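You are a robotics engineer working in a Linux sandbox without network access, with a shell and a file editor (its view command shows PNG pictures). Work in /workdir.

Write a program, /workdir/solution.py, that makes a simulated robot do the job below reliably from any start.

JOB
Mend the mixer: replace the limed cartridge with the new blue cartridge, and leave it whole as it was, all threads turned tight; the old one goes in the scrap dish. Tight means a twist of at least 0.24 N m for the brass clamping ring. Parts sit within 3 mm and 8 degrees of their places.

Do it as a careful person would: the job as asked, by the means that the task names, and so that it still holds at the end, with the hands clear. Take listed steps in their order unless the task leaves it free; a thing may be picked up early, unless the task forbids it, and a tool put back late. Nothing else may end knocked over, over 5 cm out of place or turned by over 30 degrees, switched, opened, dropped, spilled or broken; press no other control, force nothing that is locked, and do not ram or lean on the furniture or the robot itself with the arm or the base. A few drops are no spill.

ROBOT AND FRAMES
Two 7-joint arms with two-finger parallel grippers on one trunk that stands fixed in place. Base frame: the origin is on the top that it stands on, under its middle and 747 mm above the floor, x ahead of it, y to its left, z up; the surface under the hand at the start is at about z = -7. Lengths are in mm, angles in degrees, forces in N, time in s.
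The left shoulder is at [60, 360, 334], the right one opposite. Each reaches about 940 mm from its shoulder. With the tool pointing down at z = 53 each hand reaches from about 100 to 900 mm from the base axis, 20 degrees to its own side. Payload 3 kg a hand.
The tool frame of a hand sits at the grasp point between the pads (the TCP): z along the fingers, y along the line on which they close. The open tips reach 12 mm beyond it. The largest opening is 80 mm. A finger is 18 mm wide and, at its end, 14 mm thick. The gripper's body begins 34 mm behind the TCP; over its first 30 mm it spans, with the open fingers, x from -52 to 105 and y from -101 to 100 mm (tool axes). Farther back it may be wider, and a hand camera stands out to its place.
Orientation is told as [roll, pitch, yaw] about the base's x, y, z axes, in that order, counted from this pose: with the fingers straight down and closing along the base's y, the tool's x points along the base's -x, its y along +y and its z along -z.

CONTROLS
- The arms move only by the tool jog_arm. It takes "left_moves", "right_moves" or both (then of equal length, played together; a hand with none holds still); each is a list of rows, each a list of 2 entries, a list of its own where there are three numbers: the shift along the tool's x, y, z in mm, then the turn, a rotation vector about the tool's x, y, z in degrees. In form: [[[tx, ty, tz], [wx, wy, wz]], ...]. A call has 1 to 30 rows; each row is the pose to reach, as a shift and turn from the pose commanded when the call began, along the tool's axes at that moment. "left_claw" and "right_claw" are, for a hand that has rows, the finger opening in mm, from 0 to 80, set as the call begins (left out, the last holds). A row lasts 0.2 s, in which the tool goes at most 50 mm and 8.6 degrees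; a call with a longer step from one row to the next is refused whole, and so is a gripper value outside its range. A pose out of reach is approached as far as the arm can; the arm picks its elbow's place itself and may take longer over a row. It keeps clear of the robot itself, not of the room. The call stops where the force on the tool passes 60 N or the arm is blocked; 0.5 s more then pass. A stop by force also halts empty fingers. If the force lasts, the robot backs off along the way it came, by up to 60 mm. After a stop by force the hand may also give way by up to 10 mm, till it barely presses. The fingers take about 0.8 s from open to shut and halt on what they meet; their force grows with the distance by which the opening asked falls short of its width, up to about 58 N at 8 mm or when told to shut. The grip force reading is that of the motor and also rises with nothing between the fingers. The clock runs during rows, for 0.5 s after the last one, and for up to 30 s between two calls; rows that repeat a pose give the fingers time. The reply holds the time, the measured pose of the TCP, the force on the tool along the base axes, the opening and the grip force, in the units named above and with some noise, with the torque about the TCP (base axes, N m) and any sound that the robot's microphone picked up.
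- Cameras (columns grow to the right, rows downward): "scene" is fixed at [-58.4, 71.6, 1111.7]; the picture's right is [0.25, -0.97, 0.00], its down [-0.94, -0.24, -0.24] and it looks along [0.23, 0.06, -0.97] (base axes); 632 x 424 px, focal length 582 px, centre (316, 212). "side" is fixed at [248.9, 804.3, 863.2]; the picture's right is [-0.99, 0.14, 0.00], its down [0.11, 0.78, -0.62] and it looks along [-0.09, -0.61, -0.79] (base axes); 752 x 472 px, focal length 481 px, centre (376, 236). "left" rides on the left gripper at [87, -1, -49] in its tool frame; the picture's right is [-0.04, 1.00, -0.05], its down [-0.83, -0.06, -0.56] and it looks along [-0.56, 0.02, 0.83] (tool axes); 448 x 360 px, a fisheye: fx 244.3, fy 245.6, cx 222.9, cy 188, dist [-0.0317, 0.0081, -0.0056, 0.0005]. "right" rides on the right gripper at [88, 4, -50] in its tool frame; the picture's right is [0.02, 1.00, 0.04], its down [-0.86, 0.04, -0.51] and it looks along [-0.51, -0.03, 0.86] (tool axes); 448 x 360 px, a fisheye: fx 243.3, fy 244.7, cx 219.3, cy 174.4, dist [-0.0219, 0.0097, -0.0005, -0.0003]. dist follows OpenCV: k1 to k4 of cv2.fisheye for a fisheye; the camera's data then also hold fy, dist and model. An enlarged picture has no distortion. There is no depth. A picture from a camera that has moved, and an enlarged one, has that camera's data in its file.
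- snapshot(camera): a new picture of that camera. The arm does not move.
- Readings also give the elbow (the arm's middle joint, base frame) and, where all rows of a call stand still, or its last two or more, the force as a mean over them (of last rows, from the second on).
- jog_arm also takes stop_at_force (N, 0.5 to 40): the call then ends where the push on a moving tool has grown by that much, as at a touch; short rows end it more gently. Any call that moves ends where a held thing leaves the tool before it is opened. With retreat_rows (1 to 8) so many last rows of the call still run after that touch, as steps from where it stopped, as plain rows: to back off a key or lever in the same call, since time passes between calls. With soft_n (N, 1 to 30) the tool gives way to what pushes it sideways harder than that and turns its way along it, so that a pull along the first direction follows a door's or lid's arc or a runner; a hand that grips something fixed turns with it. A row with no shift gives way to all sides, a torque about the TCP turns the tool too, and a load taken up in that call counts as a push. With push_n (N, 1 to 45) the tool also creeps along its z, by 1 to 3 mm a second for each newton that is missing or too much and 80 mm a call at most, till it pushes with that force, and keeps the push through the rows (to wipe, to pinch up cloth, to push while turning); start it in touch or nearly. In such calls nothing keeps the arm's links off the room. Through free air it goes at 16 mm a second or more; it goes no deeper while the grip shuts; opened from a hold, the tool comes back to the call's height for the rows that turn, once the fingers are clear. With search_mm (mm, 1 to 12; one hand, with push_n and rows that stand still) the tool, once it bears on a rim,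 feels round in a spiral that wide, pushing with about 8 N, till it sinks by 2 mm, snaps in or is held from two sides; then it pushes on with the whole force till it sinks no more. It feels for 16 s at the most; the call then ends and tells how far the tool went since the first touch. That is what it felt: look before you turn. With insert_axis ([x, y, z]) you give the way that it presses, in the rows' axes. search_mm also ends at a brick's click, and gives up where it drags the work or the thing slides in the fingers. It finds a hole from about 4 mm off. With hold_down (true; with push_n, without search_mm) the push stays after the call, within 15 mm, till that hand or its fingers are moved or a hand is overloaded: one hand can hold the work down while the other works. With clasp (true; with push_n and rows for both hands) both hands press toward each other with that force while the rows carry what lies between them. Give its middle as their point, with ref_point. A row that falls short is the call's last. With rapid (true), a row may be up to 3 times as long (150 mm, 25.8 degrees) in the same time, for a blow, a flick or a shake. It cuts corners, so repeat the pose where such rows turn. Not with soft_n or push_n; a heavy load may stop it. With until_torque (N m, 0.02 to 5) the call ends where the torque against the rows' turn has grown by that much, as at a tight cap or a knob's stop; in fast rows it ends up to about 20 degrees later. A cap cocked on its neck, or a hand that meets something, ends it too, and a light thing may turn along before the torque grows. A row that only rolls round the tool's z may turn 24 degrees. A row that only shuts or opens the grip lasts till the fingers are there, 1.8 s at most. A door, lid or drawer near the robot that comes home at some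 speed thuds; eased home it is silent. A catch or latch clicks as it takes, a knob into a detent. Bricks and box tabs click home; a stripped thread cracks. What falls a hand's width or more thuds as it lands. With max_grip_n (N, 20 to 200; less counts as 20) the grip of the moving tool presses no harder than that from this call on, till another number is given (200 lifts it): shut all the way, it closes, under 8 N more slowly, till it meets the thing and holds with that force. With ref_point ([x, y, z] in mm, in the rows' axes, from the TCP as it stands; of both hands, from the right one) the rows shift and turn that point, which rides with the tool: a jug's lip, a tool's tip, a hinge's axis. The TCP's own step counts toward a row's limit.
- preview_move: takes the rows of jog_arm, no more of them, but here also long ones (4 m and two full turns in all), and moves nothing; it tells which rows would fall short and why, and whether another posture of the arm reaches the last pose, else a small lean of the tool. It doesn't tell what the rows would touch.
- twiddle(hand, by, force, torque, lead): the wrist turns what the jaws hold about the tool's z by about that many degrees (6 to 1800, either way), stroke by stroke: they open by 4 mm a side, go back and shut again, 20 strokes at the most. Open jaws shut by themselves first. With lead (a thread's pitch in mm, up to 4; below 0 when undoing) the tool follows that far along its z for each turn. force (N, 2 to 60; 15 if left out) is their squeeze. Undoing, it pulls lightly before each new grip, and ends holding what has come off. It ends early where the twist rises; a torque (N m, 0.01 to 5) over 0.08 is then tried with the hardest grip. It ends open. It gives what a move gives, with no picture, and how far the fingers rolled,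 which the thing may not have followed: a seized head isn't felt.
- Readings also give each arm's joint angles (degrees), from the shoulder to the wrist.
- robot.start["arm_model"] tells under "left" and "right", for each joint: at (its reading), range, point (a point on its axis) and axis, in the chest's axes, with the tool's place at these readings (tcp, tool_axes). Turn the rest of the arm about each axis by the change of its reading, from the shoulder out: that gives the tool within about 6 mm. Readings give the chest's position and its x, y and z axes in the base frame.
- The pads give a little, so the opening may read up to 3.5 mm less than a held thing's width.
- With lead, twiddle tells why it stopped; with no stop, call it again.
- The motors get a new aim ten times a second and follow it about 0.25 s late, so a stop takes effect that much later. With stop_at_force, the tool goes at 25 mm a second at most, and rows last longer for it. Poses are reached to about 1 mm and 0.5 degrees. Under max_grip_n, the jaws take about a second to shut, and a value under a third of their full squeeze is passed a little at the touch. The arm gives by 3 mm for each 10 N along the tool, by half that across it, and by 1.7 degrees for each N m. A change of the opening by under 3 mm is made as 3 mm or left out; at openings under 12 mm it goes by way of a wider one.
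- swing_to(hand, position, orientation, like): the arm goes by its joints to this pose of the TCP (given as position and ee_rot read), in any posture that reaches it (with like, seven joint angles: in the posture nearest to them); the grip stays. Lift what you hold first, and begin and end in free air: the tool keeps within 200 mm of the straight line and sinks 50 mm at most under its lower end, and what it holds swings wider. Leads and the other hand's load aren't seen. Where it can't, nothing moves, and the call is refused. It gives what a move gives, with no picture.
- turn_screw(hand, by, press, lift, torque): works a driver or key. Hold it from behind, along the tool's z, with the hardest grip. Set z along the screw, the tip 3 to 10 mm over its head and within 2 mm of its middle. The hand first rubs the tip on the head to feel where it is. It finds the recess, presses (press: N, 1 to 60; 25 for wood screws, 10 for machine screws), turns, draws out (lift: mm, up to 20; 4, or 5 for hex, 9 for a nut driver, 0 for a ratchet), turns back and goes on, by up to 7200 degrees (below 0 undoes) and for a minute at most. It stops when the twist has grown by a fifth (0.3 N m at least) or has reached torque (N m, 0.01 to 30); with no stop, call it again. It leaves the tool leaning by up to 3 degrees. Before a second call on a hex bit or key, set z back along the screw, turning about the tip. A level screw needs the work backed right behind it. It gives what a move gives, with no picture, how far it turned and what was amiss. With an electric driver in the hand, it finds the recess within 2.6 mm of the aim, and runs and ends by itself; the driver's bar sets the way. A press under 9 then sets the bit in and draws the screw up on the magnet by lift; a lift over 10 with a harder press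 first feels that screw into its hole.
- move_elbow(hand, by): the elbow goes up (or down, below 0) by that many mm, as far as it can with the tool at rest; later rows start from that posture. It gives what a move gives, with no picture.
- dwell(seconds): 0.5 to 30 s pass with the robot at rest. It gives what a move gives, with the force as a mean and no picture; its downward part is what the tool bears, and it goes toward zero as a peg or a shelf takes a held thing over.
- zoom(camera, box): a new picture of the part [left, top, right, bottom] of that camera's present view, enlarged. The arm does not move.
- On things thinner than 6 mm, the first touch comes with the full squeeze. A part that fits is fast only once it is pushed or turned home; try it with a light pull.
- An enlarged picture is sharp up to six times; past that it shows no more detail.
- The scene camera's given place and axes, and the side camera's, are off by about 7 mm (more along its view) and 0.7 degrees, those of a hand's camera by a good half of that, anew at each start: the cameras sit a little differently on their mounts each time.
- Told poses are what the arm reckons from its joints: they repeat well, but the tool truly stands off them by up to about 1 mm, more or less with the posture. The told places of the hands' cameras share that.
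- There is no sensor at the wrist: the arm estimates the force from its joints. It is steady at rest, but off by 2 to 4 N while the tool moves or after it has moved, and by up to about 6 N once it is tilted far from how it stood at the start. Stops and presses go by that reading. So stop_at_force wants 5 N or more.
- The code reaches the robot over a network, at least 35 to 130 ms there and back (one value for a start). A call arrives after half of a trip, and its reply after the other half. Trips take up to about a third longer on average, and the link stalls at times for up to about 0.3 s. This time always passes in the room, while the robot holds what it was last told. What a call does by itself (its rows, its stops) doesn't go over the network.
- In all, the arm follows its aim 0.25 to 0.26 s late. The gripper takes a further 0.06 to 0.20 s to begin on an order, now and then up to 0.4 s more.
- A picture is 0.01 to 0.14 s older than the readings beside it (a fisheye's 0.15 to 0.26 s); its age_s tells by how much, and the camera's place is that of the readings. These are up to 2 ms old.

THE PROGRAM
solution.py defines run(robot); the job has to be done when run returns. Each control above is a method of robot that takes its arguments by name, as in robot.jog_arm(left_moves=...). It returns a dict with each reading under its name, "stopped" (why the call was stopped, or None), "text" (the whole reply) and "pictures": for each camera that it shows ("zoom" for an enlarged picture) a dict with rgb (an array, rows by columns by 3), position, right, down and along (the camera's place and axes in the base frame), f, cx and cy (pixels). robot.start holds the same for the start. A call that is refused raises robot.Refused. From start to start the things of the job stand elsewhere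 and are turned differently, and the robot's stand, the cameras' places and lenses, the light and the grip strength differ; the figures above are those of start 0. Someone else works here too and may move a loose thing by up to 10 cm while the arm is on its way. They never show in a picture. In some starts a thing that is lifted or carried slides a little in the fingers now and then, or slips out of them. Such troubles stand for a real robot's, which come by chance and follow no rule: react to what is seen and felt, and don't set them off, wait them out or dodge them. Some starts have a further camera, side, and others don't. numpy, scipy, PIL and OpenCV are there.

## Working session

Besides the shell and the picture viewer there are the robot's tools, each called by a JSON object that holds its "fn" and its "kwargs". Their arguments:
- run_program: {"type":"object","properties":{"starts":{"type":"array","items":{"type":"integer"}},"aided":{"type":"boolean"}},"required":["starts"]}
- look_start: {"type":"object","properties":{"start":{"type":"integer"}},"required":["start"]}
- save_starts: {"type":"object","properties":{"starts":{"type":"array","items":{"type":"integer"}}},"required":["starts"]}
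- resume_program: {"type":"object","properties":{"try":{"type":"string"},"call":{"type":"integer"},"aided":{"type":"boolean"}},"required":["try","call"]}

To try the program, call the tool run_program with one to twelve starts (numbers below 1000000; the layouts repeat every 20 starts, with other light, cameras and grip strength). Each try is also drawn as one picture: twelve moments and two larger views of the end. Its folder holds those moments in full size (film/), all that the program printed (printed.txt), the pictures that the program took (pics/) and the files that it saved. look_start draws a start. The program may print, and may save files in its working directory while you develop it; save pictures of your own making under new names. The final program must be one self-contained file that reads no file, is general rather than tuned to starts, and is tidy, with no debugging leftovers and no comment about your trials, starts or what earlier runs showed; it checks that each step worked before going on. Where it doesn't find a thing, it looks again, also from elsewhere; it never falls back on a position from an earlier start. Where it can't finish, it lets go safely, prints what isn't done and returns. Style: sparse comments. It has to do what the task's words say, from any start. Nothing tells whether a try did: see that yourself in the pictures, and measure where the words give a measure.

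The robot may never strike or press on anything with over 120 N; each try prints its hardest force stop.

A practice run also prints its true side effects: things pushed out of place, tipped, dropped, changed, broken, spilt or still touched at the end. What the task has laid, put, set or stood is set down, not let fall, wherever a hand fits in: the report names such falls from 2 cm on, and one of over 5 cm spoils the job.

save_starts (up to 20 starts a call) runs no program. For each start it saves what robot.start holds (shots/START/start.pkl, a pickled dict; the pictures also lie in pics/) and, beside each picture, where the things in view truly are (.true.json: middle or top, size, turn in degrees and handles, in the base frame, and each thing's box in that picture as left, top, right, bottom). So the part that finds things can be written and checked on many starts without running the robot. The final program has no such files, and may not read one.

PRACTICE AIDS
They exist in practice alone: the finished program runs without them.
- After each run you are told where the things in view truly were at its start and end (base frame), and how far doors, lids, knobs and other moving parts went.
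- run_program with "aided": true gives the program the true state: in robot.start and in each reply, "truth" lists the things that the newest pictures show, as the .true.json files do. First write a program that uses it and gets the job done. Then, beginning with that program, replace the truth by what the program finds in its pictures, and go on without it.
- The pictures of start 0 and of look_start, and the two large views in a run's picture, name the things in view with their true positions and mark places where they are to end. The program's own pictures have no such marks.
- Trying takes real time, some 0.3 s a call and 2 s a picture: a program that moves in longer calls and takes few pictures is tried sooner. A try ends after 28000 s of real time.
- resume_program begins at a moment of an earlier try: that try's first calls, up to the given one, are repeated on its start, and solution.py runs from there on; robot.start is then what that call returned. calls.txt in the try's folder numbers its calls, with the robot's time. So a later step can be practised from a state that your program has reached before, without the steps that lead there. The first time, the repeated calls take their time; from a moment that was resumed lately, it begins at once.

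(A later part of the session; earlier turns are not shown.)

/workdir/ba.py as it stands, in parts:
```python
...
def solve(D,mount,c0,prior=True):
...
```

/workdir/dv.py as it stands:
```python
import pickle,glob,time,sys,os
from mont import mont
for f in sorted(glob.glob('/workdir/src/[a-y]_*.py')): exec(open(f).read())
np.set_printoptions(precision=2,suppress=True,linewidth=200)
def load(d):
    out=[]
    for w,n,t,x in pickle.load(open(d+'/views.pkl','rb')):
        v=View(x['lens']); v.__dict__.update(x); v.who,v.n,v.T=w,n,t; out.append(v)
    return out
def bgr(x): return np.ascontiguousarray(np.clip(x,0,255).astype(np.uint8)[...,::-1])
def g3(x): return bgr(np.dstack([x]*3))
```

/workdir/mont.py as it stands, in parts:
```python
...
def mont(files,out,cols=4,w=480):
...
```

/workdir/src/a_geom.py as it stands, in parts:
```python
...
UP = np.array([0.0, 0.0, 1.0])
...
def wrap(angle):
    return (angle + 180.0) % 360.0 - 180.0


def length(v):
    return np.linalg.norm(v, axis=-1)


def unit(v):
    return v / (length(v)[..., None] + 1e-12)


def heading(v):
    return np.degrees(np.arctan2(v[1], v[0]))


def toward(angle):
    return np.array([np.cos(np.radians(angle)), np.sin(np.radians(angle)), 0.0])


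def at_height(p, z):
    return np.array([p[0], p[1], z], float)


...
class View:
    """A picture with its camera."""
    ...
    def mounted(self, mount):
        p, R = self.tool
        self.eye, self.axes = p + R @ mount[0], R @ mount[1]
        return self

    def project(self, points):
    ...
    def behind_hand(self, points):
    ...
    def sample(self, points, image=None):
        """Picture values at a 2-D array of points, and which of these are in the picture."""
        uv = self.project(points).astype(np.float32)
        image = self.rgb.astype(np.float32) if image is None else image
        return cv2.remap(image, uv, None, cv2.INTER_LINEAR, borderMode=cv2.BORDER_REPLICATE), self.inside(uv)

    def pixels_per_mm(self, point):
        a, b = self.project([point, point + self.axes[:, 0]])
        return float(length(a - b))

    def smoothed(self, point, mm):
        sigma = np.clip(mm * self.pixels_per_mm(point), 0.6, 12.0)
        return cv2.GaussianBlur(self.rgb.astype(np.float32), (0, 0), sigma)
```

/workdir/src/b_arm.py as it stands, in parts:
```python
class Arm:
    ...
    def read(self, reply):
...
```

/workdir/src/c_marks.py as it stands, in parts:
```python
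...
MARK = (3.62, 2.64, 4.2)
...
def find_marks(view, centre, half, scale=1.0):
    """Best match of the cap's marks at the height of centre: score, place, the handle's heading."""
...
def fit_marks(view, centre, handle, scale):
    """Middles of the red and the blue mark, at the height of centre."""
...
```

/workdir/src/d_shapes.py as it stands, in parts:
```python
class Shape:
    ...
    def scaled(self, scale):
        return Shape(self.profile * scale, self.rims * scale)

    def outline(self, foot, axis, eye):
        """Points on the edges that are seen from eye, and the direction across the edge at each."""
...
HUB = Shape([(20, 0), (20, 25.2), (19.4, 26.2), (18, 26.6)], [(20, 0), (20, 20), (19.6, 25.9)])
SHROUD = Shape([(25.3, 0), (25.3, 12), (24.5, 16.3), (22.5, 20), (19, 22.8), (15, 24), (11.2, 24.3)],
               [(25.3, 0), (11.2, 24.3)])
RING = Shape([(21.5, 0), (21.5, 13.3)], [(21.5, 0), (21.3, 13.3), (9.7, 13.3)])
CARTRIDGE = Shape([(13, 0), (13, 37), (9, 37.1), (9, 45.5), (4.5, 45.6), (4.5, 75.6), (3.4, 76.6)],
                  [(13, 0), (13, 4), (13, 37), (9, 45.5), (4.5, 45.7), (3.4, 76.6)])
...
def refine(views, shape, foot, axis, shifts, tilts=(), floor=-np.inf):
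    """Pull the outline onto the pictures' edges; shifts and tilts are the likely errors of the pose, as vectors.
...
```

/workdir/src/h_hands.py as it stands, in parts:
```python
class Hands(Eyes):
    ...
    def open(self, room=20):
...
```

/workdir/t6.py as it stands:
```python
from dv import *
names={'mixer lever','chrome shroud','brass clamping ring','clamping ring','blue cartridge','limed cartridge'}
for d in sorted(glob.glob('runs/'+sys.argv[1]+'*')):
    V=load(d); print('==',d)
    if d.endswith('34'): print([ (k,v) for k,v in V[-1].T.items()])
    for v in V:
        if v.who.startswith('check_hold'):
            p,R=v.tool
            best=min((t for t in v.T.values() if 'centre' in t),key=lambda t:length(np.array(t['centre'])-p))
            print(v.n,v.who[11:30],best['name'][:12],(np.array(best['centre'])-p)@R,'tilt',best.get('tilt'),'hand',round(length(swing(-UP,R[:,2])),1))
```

```bash
cd /workdir && grep -l "left the tool" runs/*/log.txt runs/*/printed.txt; grep -h -B2 -A3 "left the tool" runs/*/log.txt | sed -E 's/ q\[[^]]*\]//' | cut -c1-260; ls runs | tr '\n' ' '; for r in 032 033 036; do python3 t6.py $r; done 2>&1 | head -90
```

```text
runs/034_start36/log.txt
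runs/037_start37/log.txt
        T chrome shroud [294.0, 4.0, 187.0] y-83.0 t0 z[174.0, 199.0]
####   hold shroud [ 0.4 -0.1 -1.1] [ 0.  -0.7 -0. ] 0.69
74 travel<carry<set_down<pull_off jog_arm r t80.7  p[374.3, -140.0, 44.8] [-0.1, 0.0, 0.0] F[-1.6, -1.3, 3.0] Tz-0.03 w17.5/0.1 stopped in row 15 (right hand): the held thing left the tool; the commanded pose is now the measured 
        T chrome shroud [376.0, -142.0, 9.0] y-106.0 t0 z[-3.0, 21.0]
#### TROUBLE the shroud has slipped from the fingers
75  jog_arm r t81.8 {'right_claw': 80.0} p[373.7, -140.5, 104.3] [0.0, 0.2, -0.1] F[-0.7, -0.8, -0.4] Tz-0.24 w79.6/0.0  
--
####   hold 18 [-0.6  0.5  0.3] 0.3 0.36 0.3
351 easiest<set_down<recover<attempt preview_move right every row is in reach
352 travel<carry<set_down<recover jog_arm r t474.6  p[281.3, 189.7, 152.6] [-0.2, 3.3, 13.7] F[0.9, 0.2, -0.8] Tz0.04 w0.0/27.3 stopped in row 10 (right hand): the held thing left the tool; the commanded pose is now the measured thud
        T mixer lever [197.0, 181.0, 14.0] y125.0 t90 z[-10.0, 38.0]
353 recover<attempt jog_arm r t476.2  p[281.1, 189.2, 240.1] [-0.2, 3.2, 13.7] F[-0.4, 1.6, -2.0] Tz0.02 w0.0/27.5  
354 look_round<locate<fetch<put_on preview_move right every row is in reach
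002_start0 003_start16 004_start16 005_start16 006_start16 007_start16 008_start16 009_start16 010_start16 011_start16 011_start3 012_start16 013_start16 014_start16 015_start16 016_start16 017_start16 018_start16 019_start16 020_start16 021_start16 022_start16 023_start16 024_start16 025_start16 026_start16 027_start16 028_start16 029_start16 030_start16 031_start10 031_start12 031_start16 031_start19 032_start20 032_start21 032_start22 032_start23 032_start24 032_start25 032_start26 032_start27 032_start28 032_start29 033_start36 034_start36 035_start36 036_start30 036_start31 036_start32 036_start33 037_start34 037_start35 037_start36 037_start37 037_start38 037_start39 037_start40 037_start41 == runs/032_start20
== runs/032_start21
== runs/032_start22
== runs/032_start23
== runs/032_start24
== runs/032_start25
== runs/032_start26
== runs/032_start27
== runs/032_start28
== runs/032_start29
== runs/033_start36
== runs/036_start30
52 take<pull_off mixer lever [30.25 -0.11  1.68] tilt 0 hand 0.3
57 lift_clear<pull_off mixer lever [30.81  0.28  1.63] tilt 0 hand 0.3
59 carry<set_down<pull mixer lever [30.34  0.19  1.98] tilt 0 hand 0.3
72 take<pull_off chrome shrou [0.53 0.02 2.65] tilt 0 hand 0.3
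76 lift_clear<pull_off chrome shrou [-0.21 -0.13  2.26] tilt 0 hand 0.2
78 carry<set_down<pull chrome shrou [0.48 0.22 2.55] tilt 0 hand 0.7
87 take<unscrew_ring limed cartri [0.99 0.14 3.79] tilt 0 hand 0.2
123 lift_clear<unscrew_ brass clampi [-0.65  0.25  8.52] tilt 1 hand 0.3
125 carry<set_down<put_ brass clampi [-0.37  0.9   8.37] tilt 0 hand 0.2
138 take<scrap_old limed cartri [-8.66 -0.1  22.78] tilt 0 hand 25.1
143 lift_clear<scrap_ol limed cartri [-8.22  0.57 22.43] tilt 0 hand 25.1
145 carry<set_down<scra limed cartri [-7.95  0.35 22.53] tilt 0 hand 25.0
169 take<fit_new blue cartrid [ 2.02  0.73 22.72] tilt 1 hand 0.4
172 carry<fit_new blue cartrid [ 1.87 -0.05 22.4 ] tilt 0 hand 0.6
== runs/036_start31
53 take<pull_off mixer lever [-32.8    0.33   1.64] tilt 0 hand 0.4
56 lift_clear<pull_off mixer lever [-33.14  -0.08   2.12] tilt 0 hand 0.3
58 carry<set_down<pull mixer lever [-33.01   0.5    1.9 ] tilt 0 hand 0.7
70 take<pull_off chrome shrou [-0.34 -0.01  4.73] tilt 0 hand 0.2
73 lift_clear<pull_off chrome shrou [-0.05 -0.71  5.3 ] tilt 0 hand 0.2
75 carry<set_down<pull chrome shrou [0.07 0.05 4.93] tilt 0 hand 0.3
88 take<unscrew_ring limed cartri [1.68 0.39 5.46] tilt 0 hand 0.2
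137 lift_clear<unscrew_ brass clampi [ 0.35 -0.12  7.86] tilt 0 hand 0.2
139 carry<set_down<put_ brass clampi [ 0.69 -0.13  7.73] tilt 0 hand 0.3
154 take<scrap_old limed cartri [ 1.52 -0.64 22.3 ] tilt 0 hand 0.4
157 lift_clear<scrap_ol limed cartri [ 1.51 -0.46 22.71] tilt 0 hand 0.3
159 carry<set_down<scra limed cartri [ 1.95 -0.17 23.26] tilt 0 hand 0.5
181 take<fit_new blue cartrid [-7.26 -0.39 23.98] tilt 0 hand 25.1
186 carry<fit_new blue cartrid [-7.76 -0.07 23.2 ] tilt 1 hand 25.2
207 take<put_on<fit_rin brass clampi [-1.02  0.67  8.06] tilt 0 hand 0.1
214 carry<put_on<fit_ri brass clampi [-1.59  0.54  8.02] tilt 0 hand 0.0
279 take<put_on<fit_shr chrome shrou [ 0.63 -0.51  5.37] tilt 0 hand 0.1
282 carry<put_on<fit_sh chrome shrou [-0.22 -0.49  5.97] tilt 0 hand 0.1
311 take<put_on<fit_lev mixer lever [-32.96   0.16   2.46] tilt 0 hand 0.1
316 carry<put_on<fit_le mixer lever [-33.14   0.08   2.2 ] tilt 0 hand 0.2
== runs/036_start32
53 take<pull_off mixer lever [31.26  0.22  2.95] tilt 0 hand 0.2
59 lift_clear<pull_off mixer lever [30.89  0.06  3.04] tilt 0 hand 0.2
61 carry<set_down<pull mixer lever [30.32  0.34  3.27] tilt 0 hand 0.3
76 take<pull_off chrome shrou [ 0.62 -0.45  3.74] tilt 0 hand 0.2
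79 lift_clear<pull_off chrome shrou [0.91 0.41 3.54] tilt 0 hand 0.2
81 carry<set_down<pull chrome shrou [ 1.33 -0.12  3.96] tilt 0 hand 0.5
93 take<unscrew_ring limed cartri [ 1.12 -0.03  5.35] tilt 0 hand 0.1
128 lift_clear<unscrew_ brass clampi [-0.45 -0.96  6.93] tilt 0 hand 0.0
130 carry<set_down<put_ brass clampi [ 0.14 -0.88  7.42] tilt 0 hand 0.1
145 take<scrap_old limed cartri [-9.39 -0.05 24.  ] tilt 0 hand 25.0
150 lift_clear<scrap_ol limed cartri [-9.04  0.04 23.47] tilt 0 hand 24.7
152 carry<set_down<scra limed cartri [-9.36 -0.06 23.46] tilt 0 hand 24.8
175 take<fit_new blue cartrid [-1.18  0.83 23.43] tilt 1 hand 0.2
182 carry<fit_new blue cartrid [-1.53  0.16 23.53] tilt 0 hand 0.2
203 take<put_on<fit_rin brass clampi [ 0.32 -0.1   7.78] tilt 0 hand 0.3
207 carry<put_on<fit_ri brass clampi [ 0.75 -0.59  8.36] tilt 0 hand 0.1
264 take<put_on<fit_shr chrome shrou [ 1.25 -0.65  3.93] tilt 0 hand 0.8
271 carry<put_on<fit_sh chrome shrou [ 0.36 -0.01  4.94] tilt 0 hand 0.5
== runs/036_start33
51 take<pull_off mixer lever [-34.66  -0.83   2.39] tilt 0 hand 0.3
55 lift_clear<pull_off mixer lever [-34.52  -0.65   2.95] tilt 0 hand 0.2
```

```bash
cd /workdir && cat t2.py | head -30; cat mont.py; ls runs/037_start37; cat runs/037_start37/printed.txt | tail; cat > t7.py <<'E'
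from dv import *
ims=[]
for d,ns in (('runs/037_start39',None),('runs/037_start41',None),('runs/037_start37',None)):
    V=load(d)
    print([(v.n,v.who[:22]) for v in V if v.n>325][:40])
E
python3 t7.py
```

```text
from dv import *
import json
X=pickle.load(open('runs/031_start16/data.pkl','rb')); told=X['mount']['right']
mount=(told[0]+[-3.6,-2.35,-6.17],turn([0.09,-0.1,-0.26])@told[1])
def old(f):
    j=json.load(open(f+'.json')); j['rgb']=cv2.imread(f+'.png')[...,::-1].copy(); v=View(j); v.opening=50.5
    R=v.axes@told[1].T; v.tool=(v.eye-R@told[0],R); return v.mounted(mount)
def side(v,foot,H):
    # picture resampled in the vertical plane through the axis, square to the view
    f=unit((v.eye-foot)*[1,1,0]); s=np.cross(UP,f)
def draw(v,sh,foot,axis=UP,k=2):
    im=cv2.resize(bgr(v.rgb),None,fx=k,fy=k,interpolation=cv2.INTER_CUBIC)
    P,N=sh.outline(np.array(foot,float),axis,v.eye); uv=(v.project(P)+.5)*k-.5
    for q in uv: cv2.circle(im,tuple(np.round(q).astype(int)),1,(0,255,0),-1)
    c=(uv.min(0)+uv.max(0))/2; h=(uv.max(0)-uv.min(0)).max()*.58
    return cv2.getRectSubPix(im,(int(2*h),int(2*h)),tuple(map(float,c)))
L=[('018_start16/pics/041',SHROUD,(450,-80,-3)),('017_start16/pics/032',SHROUD,(294,3.5,115)),('027_start16/pics/286',SHROUD,(294,3.5,107)),('024_start16/pics/148',RING,(449,19,-3)),('018_start16/pics/046',RING,(294,3.5,108)),('025_start16/pics/182',CARTRIDGE,(350,-120,-3)),('024_start16/pics/153',CARTRIDGE,(294,3.5,80)),('025_start16/pics/188',NECK,(294,3.5,106))]
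if __name__=='__main__':
    ims=[draw(old('runs/'+f+'_zoom'),sh,ft) for f,sh,ft in L]
    for d in [d for d in X['D'] if d['tag']=='marks'][5:6]:
        v=View(d['pic']); R=v.axes@told[1].T; v.tool=(v.eye-R@told[0],R); ims.append(draw(v.mounted(mount),HUB,(294,3.5,138)))
    mont(ims,'/tmp/m.png',3,560)
import sys,cv2,numpy as np
def mont(files,out,cols=4,w=480):
    ims=[]
    for f in files:
        im=cv2.imread(f) if isinstance(f,str) else f
        h=int(im.shape[0]*w/im.shape[1]); ims.append(cv2.resize(im,(w,h),interpolation=cv2.INTER_AREA if w<im.shape[1] else cv2.INTER_CUBIC))
    H=max(i.shape[0] for i in ims)
    rows=(len(ims)+cols-1)//cols
    M=np.zeros((rows*H,cols*w,3),np.uint8)
    for k,i in enumerate(ims):
        M[k//cols*H:k//cols*H+i.shape[0],k%cols*w:(k%cols+1)*w]=i
        if isinstance(files[k],str): cv2.putText(M,files[k][-32:],(k%cols*w+3,k//cols*H+14),0,0.45,(0,255,255),1)
    cv2.imwrite(out,M)
if __name__=='__main__':
    mont(sys.argv[4:],sys.argv[1],int(sys.argv[2]),int(sys.argv[3]))
calls.txt
film
film.png
log.txt
pics
printed.txt
solution.py
views.pkl
! put on the lever: the lever does not go on
! put on the lever: the hand cannot get at the lever
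! put on the lever: something is in the way of the lever
! put on the lever: something is in the way of the lever
TROUBLE Not done: put on the lever
calls 443 time 634.9
[(330, 'check_hold<lift_clear<'), (337, 'check_hold<carry<put_o'), (350, 'look_round<locate<fetc'), (353, 'look_round<locate<fetc'), (356, 'look_round<locate<fetc'), (361, 'take<pick_up<fetch<put'), (366, 'check_hold<lift_clear<'), (373, 'check_hold<carry<put_o'), (376, 'check_hold<lift_clear<'), (379, 'check_hold<carry<set_d'), (386, 'look_round<locate<fetc'), (389, 'look_round<locate<fetc'), (392, 'look_round<locate<fetc'), (397, 'take<pick_up<fetch<put'), (402, 'check_hold<lift_clear<'), (408, 'check_hold<carry<put_o'), (411, 'check_hold<lift_clear<'), (414, 'check_hold<carry<set_d'), (421, 'look_round<locate<fetc'), (424, 'look_round<locate<fetc'), (427, 'look_round<locate<fetc'), (432, 'take<pick_up<fetch<put'), (437, 'check_hold<lift_clear<'), (441, 'check_hold<carry<put_o'), (444, 'check_hold<lift_clear<'), (447, 'check_hold<carry<set_d'), (454, 'look_round<locate<fetc'), (457, 'look_round<locate<fetc'), (460, 'look_round<locate<fetc'), (465, 'take<pick_up<fetch<put'), (474, 'check_hold<lift_clear<'), (481, 'check_hold<carry<put_o')]
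[(327, 'look_round<locate<fetc'), (330, 'look_round<locate<fetc'), (334, 'take<pick_up<fetch<put'), (343, 'check_hold<lift_clear<'), (346, 'check_hold<carry<put_o'), (349, 'check_hold<lift_clear<'), (352, 'check_hold<carry<set_d'), (359, 'look_round<locate<fetc'), (362, 'look_round<locate<fetc'), (365, 'look_round<locate<fetc'), (370, 'take<pick_up<fetch<put'), (376, 'check_hold<lift_clear<'), (381, 'check_hold<carry<put_o'), (398, 'look_round<locate<fetc'), (401, 'look_round<locate<fetc'), (404, 'look_round<locate<fetc'), (406, 'overviews<likely_place'), (408, 'overviews<likely_place'), (410, 'overviews<likely_place'), (413, 'look_round<locate<fetc'), (416, 'look_round<locate<fetc'), (420, 'look_round<locate<fetc'), (423, 'look_round<locate<fetc'), (426, 'look_round<locate<fetc'), (429, 'look_round<locate<fetc'), (432, 'look_round<locate<fetc'), (435, 'look_round<locate<fetc'), (438, 'look_round<locate<fetc'), (441, 'look_round<locate<fetc'), (444, 'look_round<locate<fetc'), (449, 'look_round<locate<fetc'), (452, 'look_round<locate<fetc'), (455, 'look_round<locate<fetc'), (458, 'look_round<locate<fetc'), (461, 'look_round<locate<fetc'), (466, 'look_round<locate<fetc'), (469, 'look_round<locate<fetc'), (472, 'look_round<locate<fetc'), (475, 'look_round<locate<fetc'), (479, 'look_round<locate<fetc')]
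[(328, 'look_round<locate<fetc'), (331, 'look_round<locate<fetc'), (334, 'look_round<locate<fetc'), (338, 'take<pick_up<fetch<put'), (343, 'check_hold<lift_clear<'), (347, 'check_hold<carry<put_o'), (350, 'check_hold<lift_clear<'), (356, 'look_round<locate<fetc'), (359, 'look_round<locate<fetc'), (363, 'look_round<locate<fetc'), (366, 'overviews<likely_place'), (368, 'overviews<likely_place'), (370, 'overviews<likely_place'), (373, 'look_round<locate<fetc'), (376, 'look_round<locate<fetc'), (379, 'look_round<locate<fetc'), (382, 'look_round<locate<fetc'), (385, 'look_round<locate<fetc'), (388, 'look_round<locate<fetc'), (404, 'look_round<locate<fetc'), (407, 'look_round<locate<fetc'), (414, 'look_round<locate<fetc'), (418, 'take<pick_up<put_aside'), (424, 'look_round<locate<fetc'), (427, 'look_round<locate<fetc'), (434, 'look_round<locate<fetc'), (438, 'take<pick_up<put_aside')]
```

```bash
cd /workdir && cat > t7.py <<'E'
from dv import *
ims=[]
for d,ns in (('runs/037_start39',(350,353,356,366)),('runs/037_start41',(398,401,404,56)),('runs/037_start37',(382,385,388,347))):
    V=load(d)
    ims+=[bgr(v.rgb) for n in ns for v in V if v.n==n]
print(ims[0].shape)
mont(ims,'/tmp/m.png',4,440)
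E
python3 t7.py
```

```text
(448, 448, 3)
```

View /tmp/m.png

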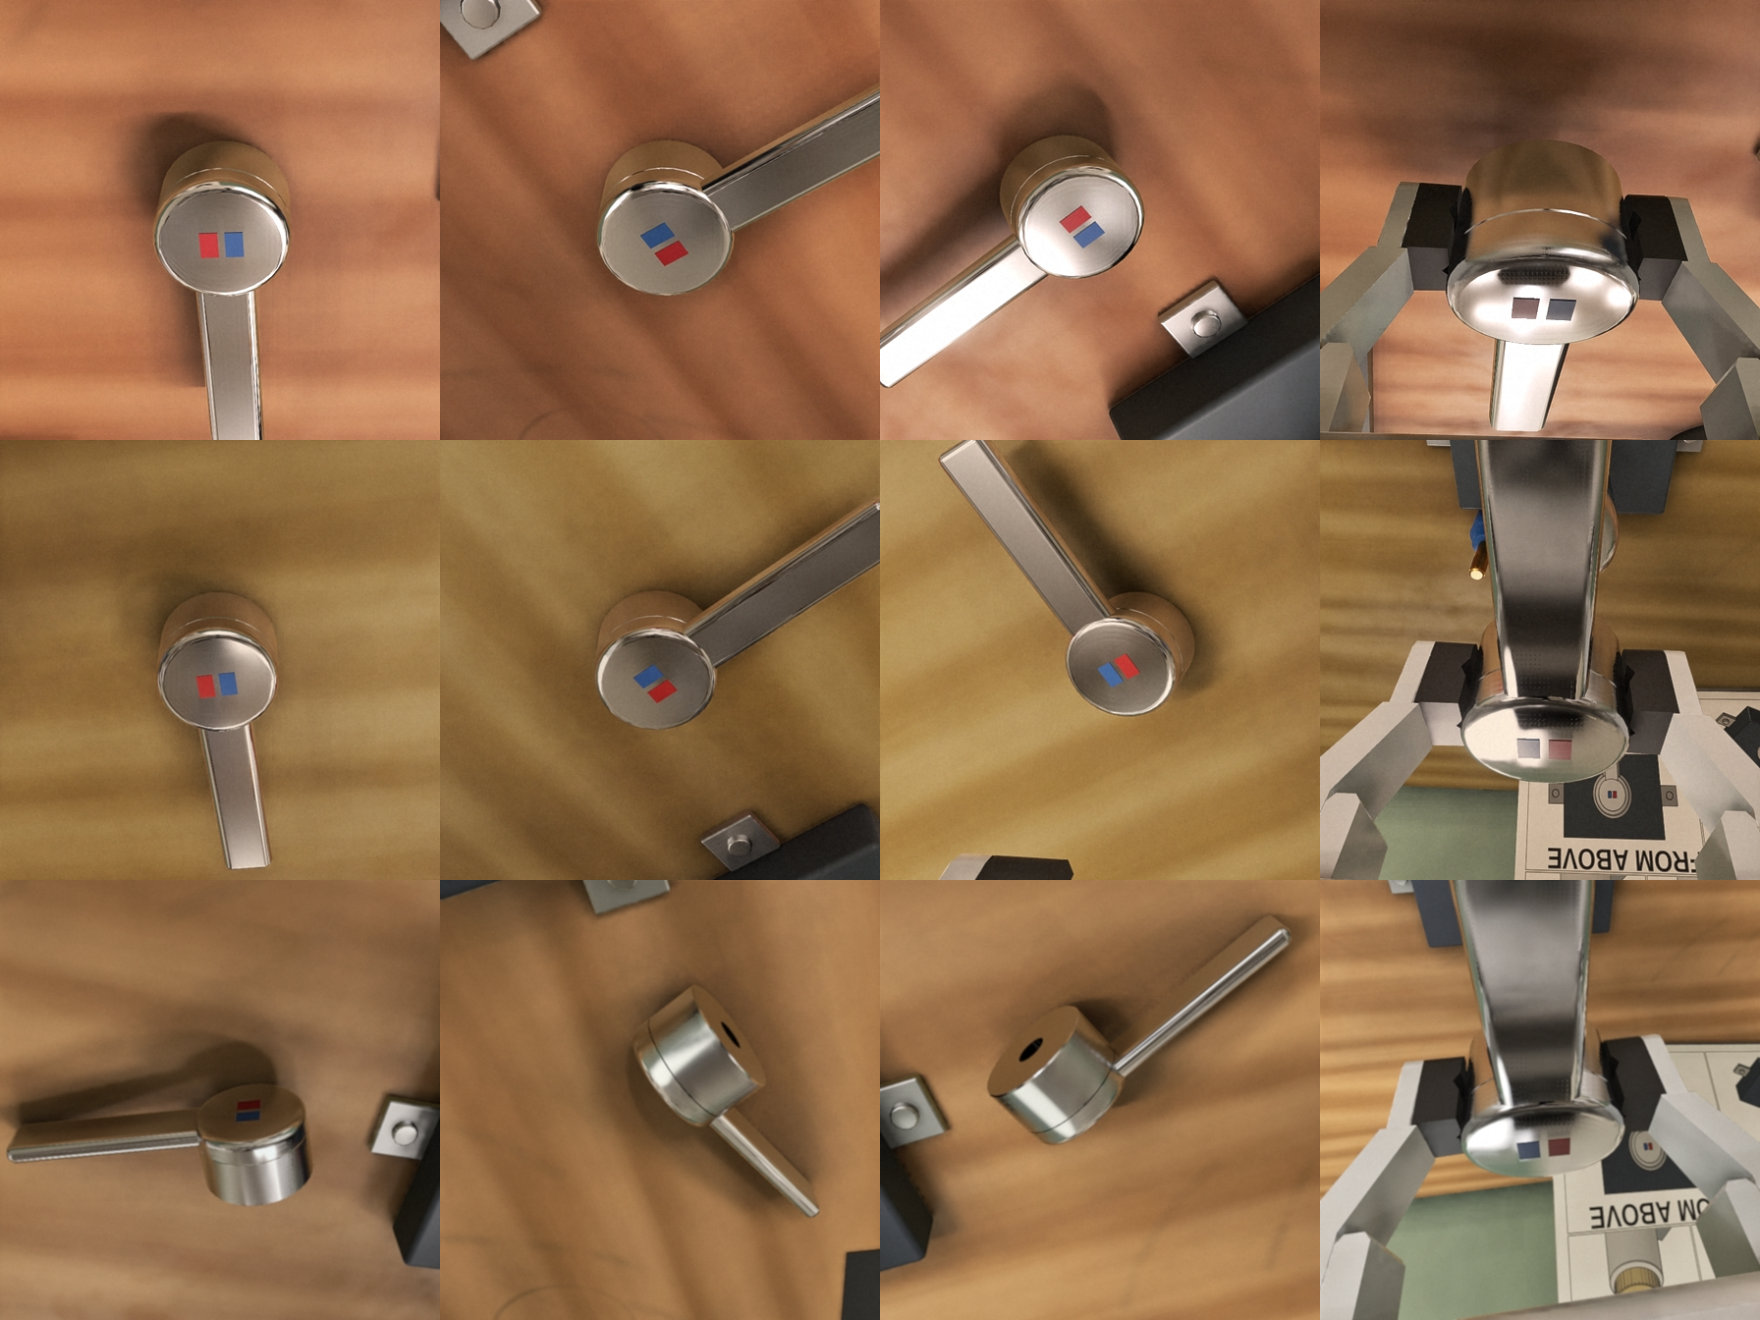

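```bash
cd /workdir && cat > t8.py <<'E'
from dv import *
import re
def info(d):
    L=open(d+'/log.txt').read()
    m=re.search(r'#### cap \[(.*?)\] (\S+) (\S+)',L); return np.array(m[1].split(),float),float(m[2]),float(m[3])
def final_mount(V):
    v=[v for v in V if v.who.startswith('check_hold')][0]; p,R=v.tool
    return R.T@(v.eye-p),R.T@v.axes
def draw(v,sh,foot,axis=UP,k=2,size=.58):
    im=cv2.resize(bgr(v.rgb),None,fx=k,fy=k,interpolation=cv2.INTER_CUBIC)
    P,N=sh.outline(np.array(foot,float),axis,v.eye); uv=(v.project(P)+.5)*k-.5
    for q in uv: cv2.circle(im,tuple(np.round(q).astype(int)),1,(0,255,0),-1)
    c=(uv.min(0)+uv.max(0))/2; h=(uv.max(0)-uv.min(0)).max()*size
    return cv2.getRectSubPix(im,(int(2*h),int(2*h)),tuple(map(float,c)))
if __name__=='__main__':
    ims=[]
    for d in ('runs/037_start39','runs/037_start37'):
        V=load(d); cap,front,s=info(d); mt=final_mount(V)
        W=[v.mounted(mt) for v in V if v.who.startswith('measure')]
        for v in (W[2],W[4],W[7]): ims.append(draw(v,HUB.scaled(s),cap-27*s*UP,k=3))
    mont(ims,'/tmp/m.png',3,600)
E
python3 t8.py
```

```text
(no output)
```

View /tmp/m.png

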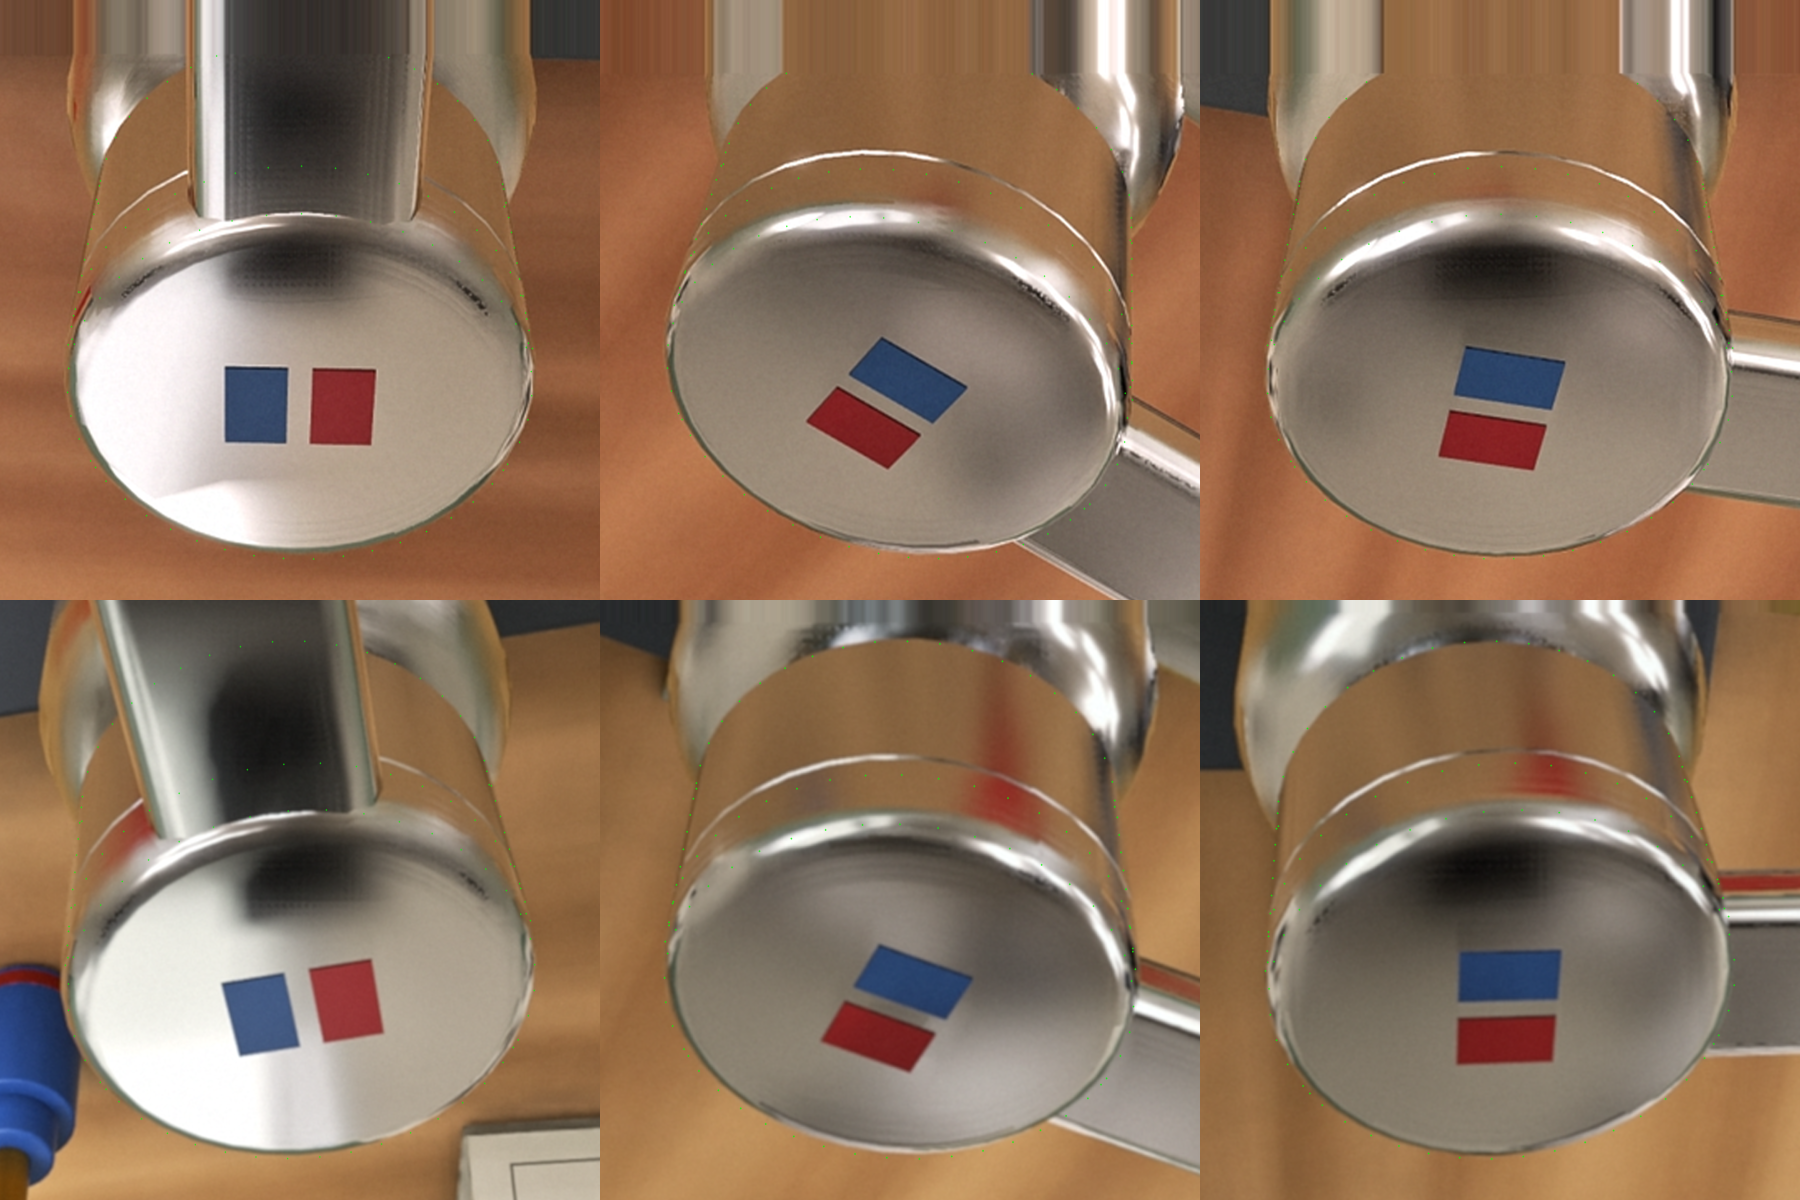

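```bash
cd /workdir && cat > t9.py <<'E'
from dv import *
from t8 import info,final_mount
import dv
dv.dbg=lambda *a:0
def tri(views,cap,s):
    S=[]
    for v in views:
        sc,pl,h=find_marks(v,cap,8,s)
        if sc>.72: S.append((v,v.project(fit_marks(v,pl,h,s))))
    def f(x):
        a=MARK[0]*s*toward(x[3]-90); return np.ravel([(v.project(x[:3]+np.array([a,-a]))-uv)/v.pixels_per_mm(cap) for v,uv in S])
    r=least_squares(f,np.r_[cap,h]); return r.x,np.abs(r.fun).max()
def samples(pat='037'):
    out=dict(lever=[],shroud=[],ring=[],cart=[])
    for d in sorted(glob.glob('runs/'+pat+'*')):
        V=load(d); cap,front,s=info(d); mt=final_mount(V); level=cap[2]-168*s
        for v in V:
            if v.who.startswith('measure'): out['lever'].append((v.mounted(mt),cap-27*s*UP,s,front,'mix'))
        L=[v for v in V if v.who.startswith('look_round')]
        i=0
        while i+2<len(L):
            g=L[i:i+3]
            if g[2].n-g[0].n>14: i+=1; continue
            i+=3
            A=sum(np.eye(3)-np.outer(v.axes[:,2],v.axes[:,2]) for v in g); b=sum((np.eye(3)-np.outer(v.axes[:,2],v.axes[:,2]))@v.eye for v in g)
            c=np.linalg.solve(A,b)
            def ctr(t):
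                q=np.array(t['centre'])
                return q-34*s*toward(t['yaw']-90) if 'lever' in t['name'] else q
            t=min((t for t in g[2].T.values() if 'centre' in t),key=lambda t:length(ctr(t)-c))
            if length(ctr(t)-c)>25 or t['tilt']!=0 or 'dish' in t['name']: continue
            k,sh=[(k,sh) for k,sh in (('lever',HUB),('shroud',SHROUD),('ring',RING),('cart',CARTRIDGE)) if k in t['name']][0]
            if k=='lever':
                x,e=tri(g,at_height(ctr(t),level+27*s),s); foot=x[:3]-27*s*UP; fr=x[3]
                print(d[-7:],'lever dz',round(foot[2]-level,2),'true table',t['foot_top_z'][0],'level',round(level,2),'e',round(e,2),'yaw',round(wrap(fr+90-t['yaw']),1))
            else:
                z=level+(4 if 'limed' in t['name'] else 0)
                if abs(t['foot_top_z'][0]-z)>2.5: continue
                foot,_,sup=refine(g,sh.scaled(s),at_height(ctr(t),z),UP,np.diag([3,3,1])); fr=t['yaw']-90
                print(d[-7:],k,'dz',round(foot[2]-z,2),round(foot[2]-t['foot_top_z'][0],2),round(sup,2))
            out[k]+=[(v,foot,s,fr,'tab') for v in g]
            nx=[v for v in V if v.n>g[2].n][0]
            if nx.who.startswith('take'): out[k].append((nx,foot,s,fr,'take'))
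    return out
def acc(S,rs,hs,az):
    tot=0;cnt=1e-6
    R,H=np.meshgrid(rs,hs)
    for v,foot,s,fr,tag in S:
        im=np.sqrt(v.smoothed(foot,0.12)); b=heading(v.eye-foot)
        for a in az:
            rad=toward(b+a); P=foot+s*(R[...,None]*rad+H[...,None]*UP)
            N=unit(np.cross(np.cross(UP,rad),v.eye-P))*.15
            x,ok=v.sample(P+N,im); y,_=v.sample(P-N,im); ok=ok&~v.behind_hand(P)
            g=length(x-y); tot=tot+ok*g/(g+.6); cnt=cnt+ok
    return tot/cnt
def show(A,rs,hs):
    im=cv2.applyColorMap(np.clip(255*(A-A.min())/(A.max()-A.min()),0,255).astype(np.uint8),cv2.COLORMAP_INFERNO)
    k=2;im=cv2.resize(im,None,fx=k,fy=k)
    for i,r in enumerate(rs):
        for j,h in enumerate(hs):
            if abs(r-round(r))<.01 and abs(h-round(h))<.01: cv2.circle(im,(i*k,j*k),2 if round(r)%5==0 and round(h)%5==0 else 0,(0,255,0),-1)
    return im[::-1].copy()
if __name__=='__main__':
    S=samples(); pickle.dump({k:[(v.__dict__,*r) for v,*r in x] for k,x in S.items()},open('/tmp/S.pkl','wb'))
    rs=np.arange(10,25,.1);hs=np.arange(-5,32,.1)
    L=S['lever']
    cv2.imwrite('/tmp/m.png',np.hstack([show(acc(L,rs,hs,az),rs,hs) for az in ((-60,-40,-20,20,40,60),(-80,-70,70,80),(90,110,130,150,180,-150,-130,-110,-90))]))
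E
time python3 t9.py
```

```text
start37 cart dz -0.21 0.64 0.47
start40 cart dz 0.31 0.03 0.46
real	0m18.433s
user	0m18.451s
sys	0m0.136s
```

View /tmp/m.png

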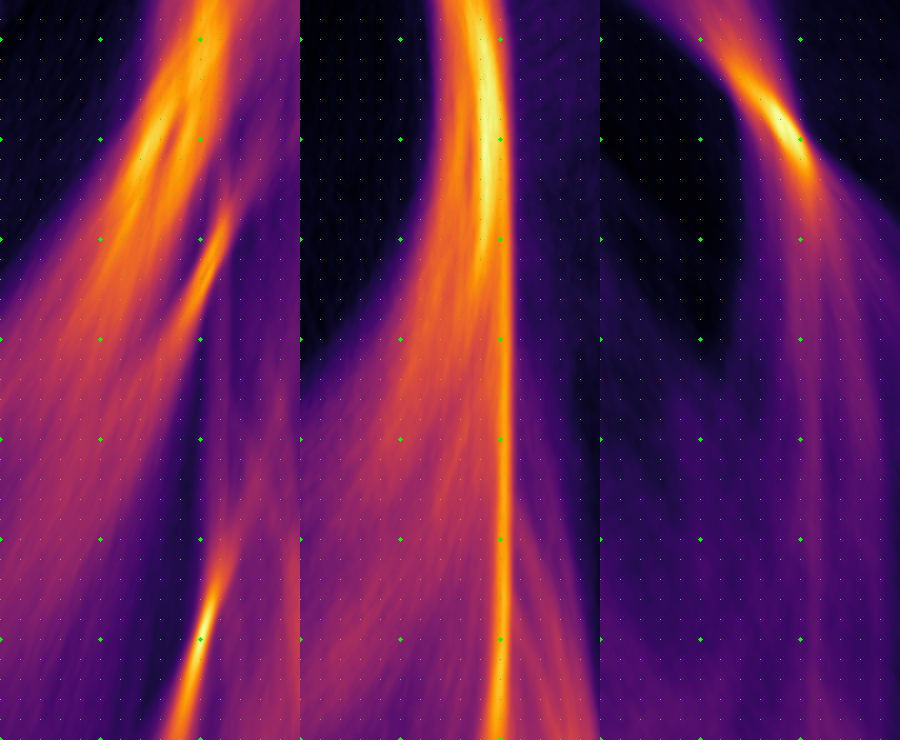

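```bash
cd /workdir && python3 - <<'E'
s=open('t9.py').read()
s=s.replace("A=sum(np.eye(3)-np.outer(v.axes[:,2],v.axes[:,2]) for v in g); b=sum((np.eye(3)-np.outer(v.axes[:,2],v.axes[:,2]))@v.eye for v in g)",
"ray=lambda v:unit(v.axes@[(224-v.lens['cx'])/v.lens['f'],(224-v.lens['cy'])/v.lens['f'],1]); A=sum(np.eye(3)-np.outer(ray(v),ray(v)) for v in g); b=sum((np.eye(3)-np.outer(ray(v),ray(v)))@v.eye for v in g)")
s=s.replace("if length(ctr(t)-c)>25 or t['tilt']!=0 or 'dish' in t['name']: continue","if length(ctr(t)-c)>25 or t['tilt']!=0 or 'dish' in t['name']: print('skip',c,t['name'],ctr(t),t['tilt']); continue")
open('t9.py','w').write(s)
E
time python3 t9.py
```

```text
start34 cart dz 1.69 0.72 0.47
start34 cart dz 1.57 0.59 0.47
start34 ring dz 0.88 -0.09 0.56
start34 shroud dz 1.53 0.56 0.57
start34 lever dz 0.87 true table -5.0 level -5.97 e 0.11 yaw -0.3
start35 cart dz 0.96 0.11 0.48
start35 cart dz 0.9 0.04 0.37
start35 cart dz 1.36 0.5 0.5
start35 cart dz 1.12 0.26 0.42
start35 ring dz 0.15 -0.7 0.49
start35 shroud dz 0.74 -0.12 0.51
start35 lever dz 0.4 true table -3.0 level -3.86 e 0.22 yaw -0.2
start36 cart dz 0.34 0.2 0.49
start36 cart dz 0.74 0.6 0.46
start36 cart dz 0.69 0.56 0.46
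start36 ring dz 0.26 0.13 0.59
start36 shroud dz 0.3 0.17 0.47
start36 lever dz 0.41 true table -3.0 level -3.14 e 0.13 yaw 0.3
start37 cart dz -0.21 0.64 0.47
start37 cart dz -0.18 -0.33 0.45
start37 ring dz -0.84 -0.98 0.57
start37 shroud dz -0.34 -0.49 0.44
start37 lever dz -1.02 true table 0.0 level -0.15 e 0.49 yaw -0.5
skip [289.58 188.95  12.05] mixer lever [171.63 163.23  14.  ] 90
skip [397.55  -7.96  21.26] brass clamping ring [250.  28. 107.] 0
skip [225.55 171.24  15.92] mixer lever [171.63 163.23  14.  ] 90
skip [218.27 159.22  17.51] mixer lever [171.63 163.23  14.  ] 90
skip [218.32 159.34  18.02] mixer lever [172.32 164.68  14.  ] 90
start38 cart dz -0.26 0.71 0.51
start38 cart dz 0.19 1.15 0.46
start38 cart dz 0.36 1.32 0.5
start38 ring dz -1.11 -0.14 0.63
start38 shroud dz -0.54 0.43 0.5
start38 lever dz -0.51 true table -3.0 level -2.04 e 0.08 yaw 0.3
start39 cart dz -0.13 1.12 0.5
start39 cart dz 0.82 2.07 0.5
start39 cart dz 0.92 2.17 0.49
start39 ring dz -0.76 0.49 0.57
start39 shroud dz -0.41 0.84 0.55
start39 lever dz -0.38 true table -7.0 level -5.75 e 0.13 yaw 0.3
start39 lever dz -0.23 true table -7.0 level -5.75 e 0.17 yaw 0.3
start39 lever dz -0.33 true table -7.0 level -5.75 e 0.21 yaw -0.1
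start39 lever dz -0.46 true table -7.0 level -5.75 e 0.28 yaw 0.1
start40 cart dz 0.44 0.15 0.49
start40 cart dz 0.31 0.03 0.46
start40 ring dz -0.28 -0.56 0.59
start40 shroud dz 0.28 -0.01 0.53
start40 lever dz 0.5 true table -7.0 level -7.29 e 0.63 yaw -0.4
start41 cart dz 1.82 1.74 0.4
start41 cart dz 1.21 0.12 0.45
start41 cart dz 1.17 0.08 0.41
start41 ring dz 0.79 -0.3 0.5
start41 shroud dz 0.99 -0.1 0.42
start41 shroud dz 1.71 0.62 0.5
start41 lever dz 1.46 true table -5.0 level -6.09 e 0.48 yaw -0.5
skip [330.39 111.6   21.38] brass clamping ring [260. 152. 102.] 0
start41 lever dz 1.21 true table -5.0 level -6.09 e 0.79 yaw -0.6
skip [204.01 -21.3   14.63] mixer lever [260.67 -14.59   7.  ] 0
skip [ 179.39 -193.45   30.34] limed cartridge [ 149. -199.   33.] 0
skip [203.8  233.28  14.12] brass clamping ring [260. 152. 102.] 0
skip [239.89 203.46  14.49] brass clamping ring [260. 152. 102.] 0
start41 lever dz 1.29 true table -5.0 level -6.09 e 0.27 yaw -0.4
skip [258.07 -17.91  10.44] mixer lever [291.27 -86.35   7.  ] 0
skip [330.41 111.68  21.26] brass clamping ring [260. 152. 102.] 0
skip [ 244.92 -103.61   22.37] mixer lever [291.27 -86.35   7.  ] 0
start41 lever dz 1.12 true table -5.0 level -6.09 e 0.53 yaw -0.1
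skip [ 178.59 -192.07   32.16] limed cartridge [ 149. -199.   33.] 0
skip [200.18 233.91  24.07] brass clamping ring [260. 152. 102.] 0
skip [239.85 201.24  14.59] brass clamping ring [260. 152. 102.] 0
skip [261.2  -18.54  12.26] mixer lever [291.27 -86.35   7.  ] 0
skip [330.98 114.13  22.35] brass clamping ring [260. 152. 102.] 0
skip [ 236.96 -106.     29.87] mixer lever [291.27 -86.35   7.  ] 0
start41 lever dz 1.08 true table -5.0 level -6.09 e 0.69 yaw -0.1
skip [237.15 239.67  14.78] brass clamping ring [260. 152. 102.] 0
real	0m38.595s
user	0m38.427s
sys	0m0.329s
```

```bash
cd /workdir && cat > t10.py <<'E'
from t9 import *
def loadS():
    S={}
    for k,x in pickle.load(open('/tmp/S.pkl','rb')).items():
        S[k]=[]
        for d,*r in x:
            v=View(d['lens']); v.__dict__.update(d); S[k].append((v,*r))
    return S
AZ=((-60,-40,-20,20,40,60),(-90,-80,-70,70,80,90),(110,130,150,180,-150,-130,-110))
if __name__=='__main__':
    S=loadS()
    rs=np.arange(5,29,.1)
    a=np.hstack([show(acc(S['shroud'],rs,np.arange(-4,28,.1),az),rs,np.arange(-4,28,.1)) for az in AZ])
    b=np.hstack([show(acc(S['ring'],rs,np.arange(-4,18,.1),az),rs,np.arange(-4,18,.1)) for az in AZ])
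    cv2.imwrite('/tmp/m.png',np.vstack([a,b]))
    rs=np.arange(0,17,.1);hs=np.arange(-4,81,.1)
    cv2.imwrite('/tmp/m2.png',np.hstack([show(acc(S['cart'][::2],rs,hs,az),rs,hs) for az in AZ]))
    ims=[bgr(S[k][i][0].rgb) for k in ('shroud','ring','cart') for i in (0,3,9,11)]
    mont(ims,'/tmp/m3.png',4,440)
E
time python3 t10.py
```

```text
real	0m58.628s
user	0m54.263s
sys	0m5.448s
```

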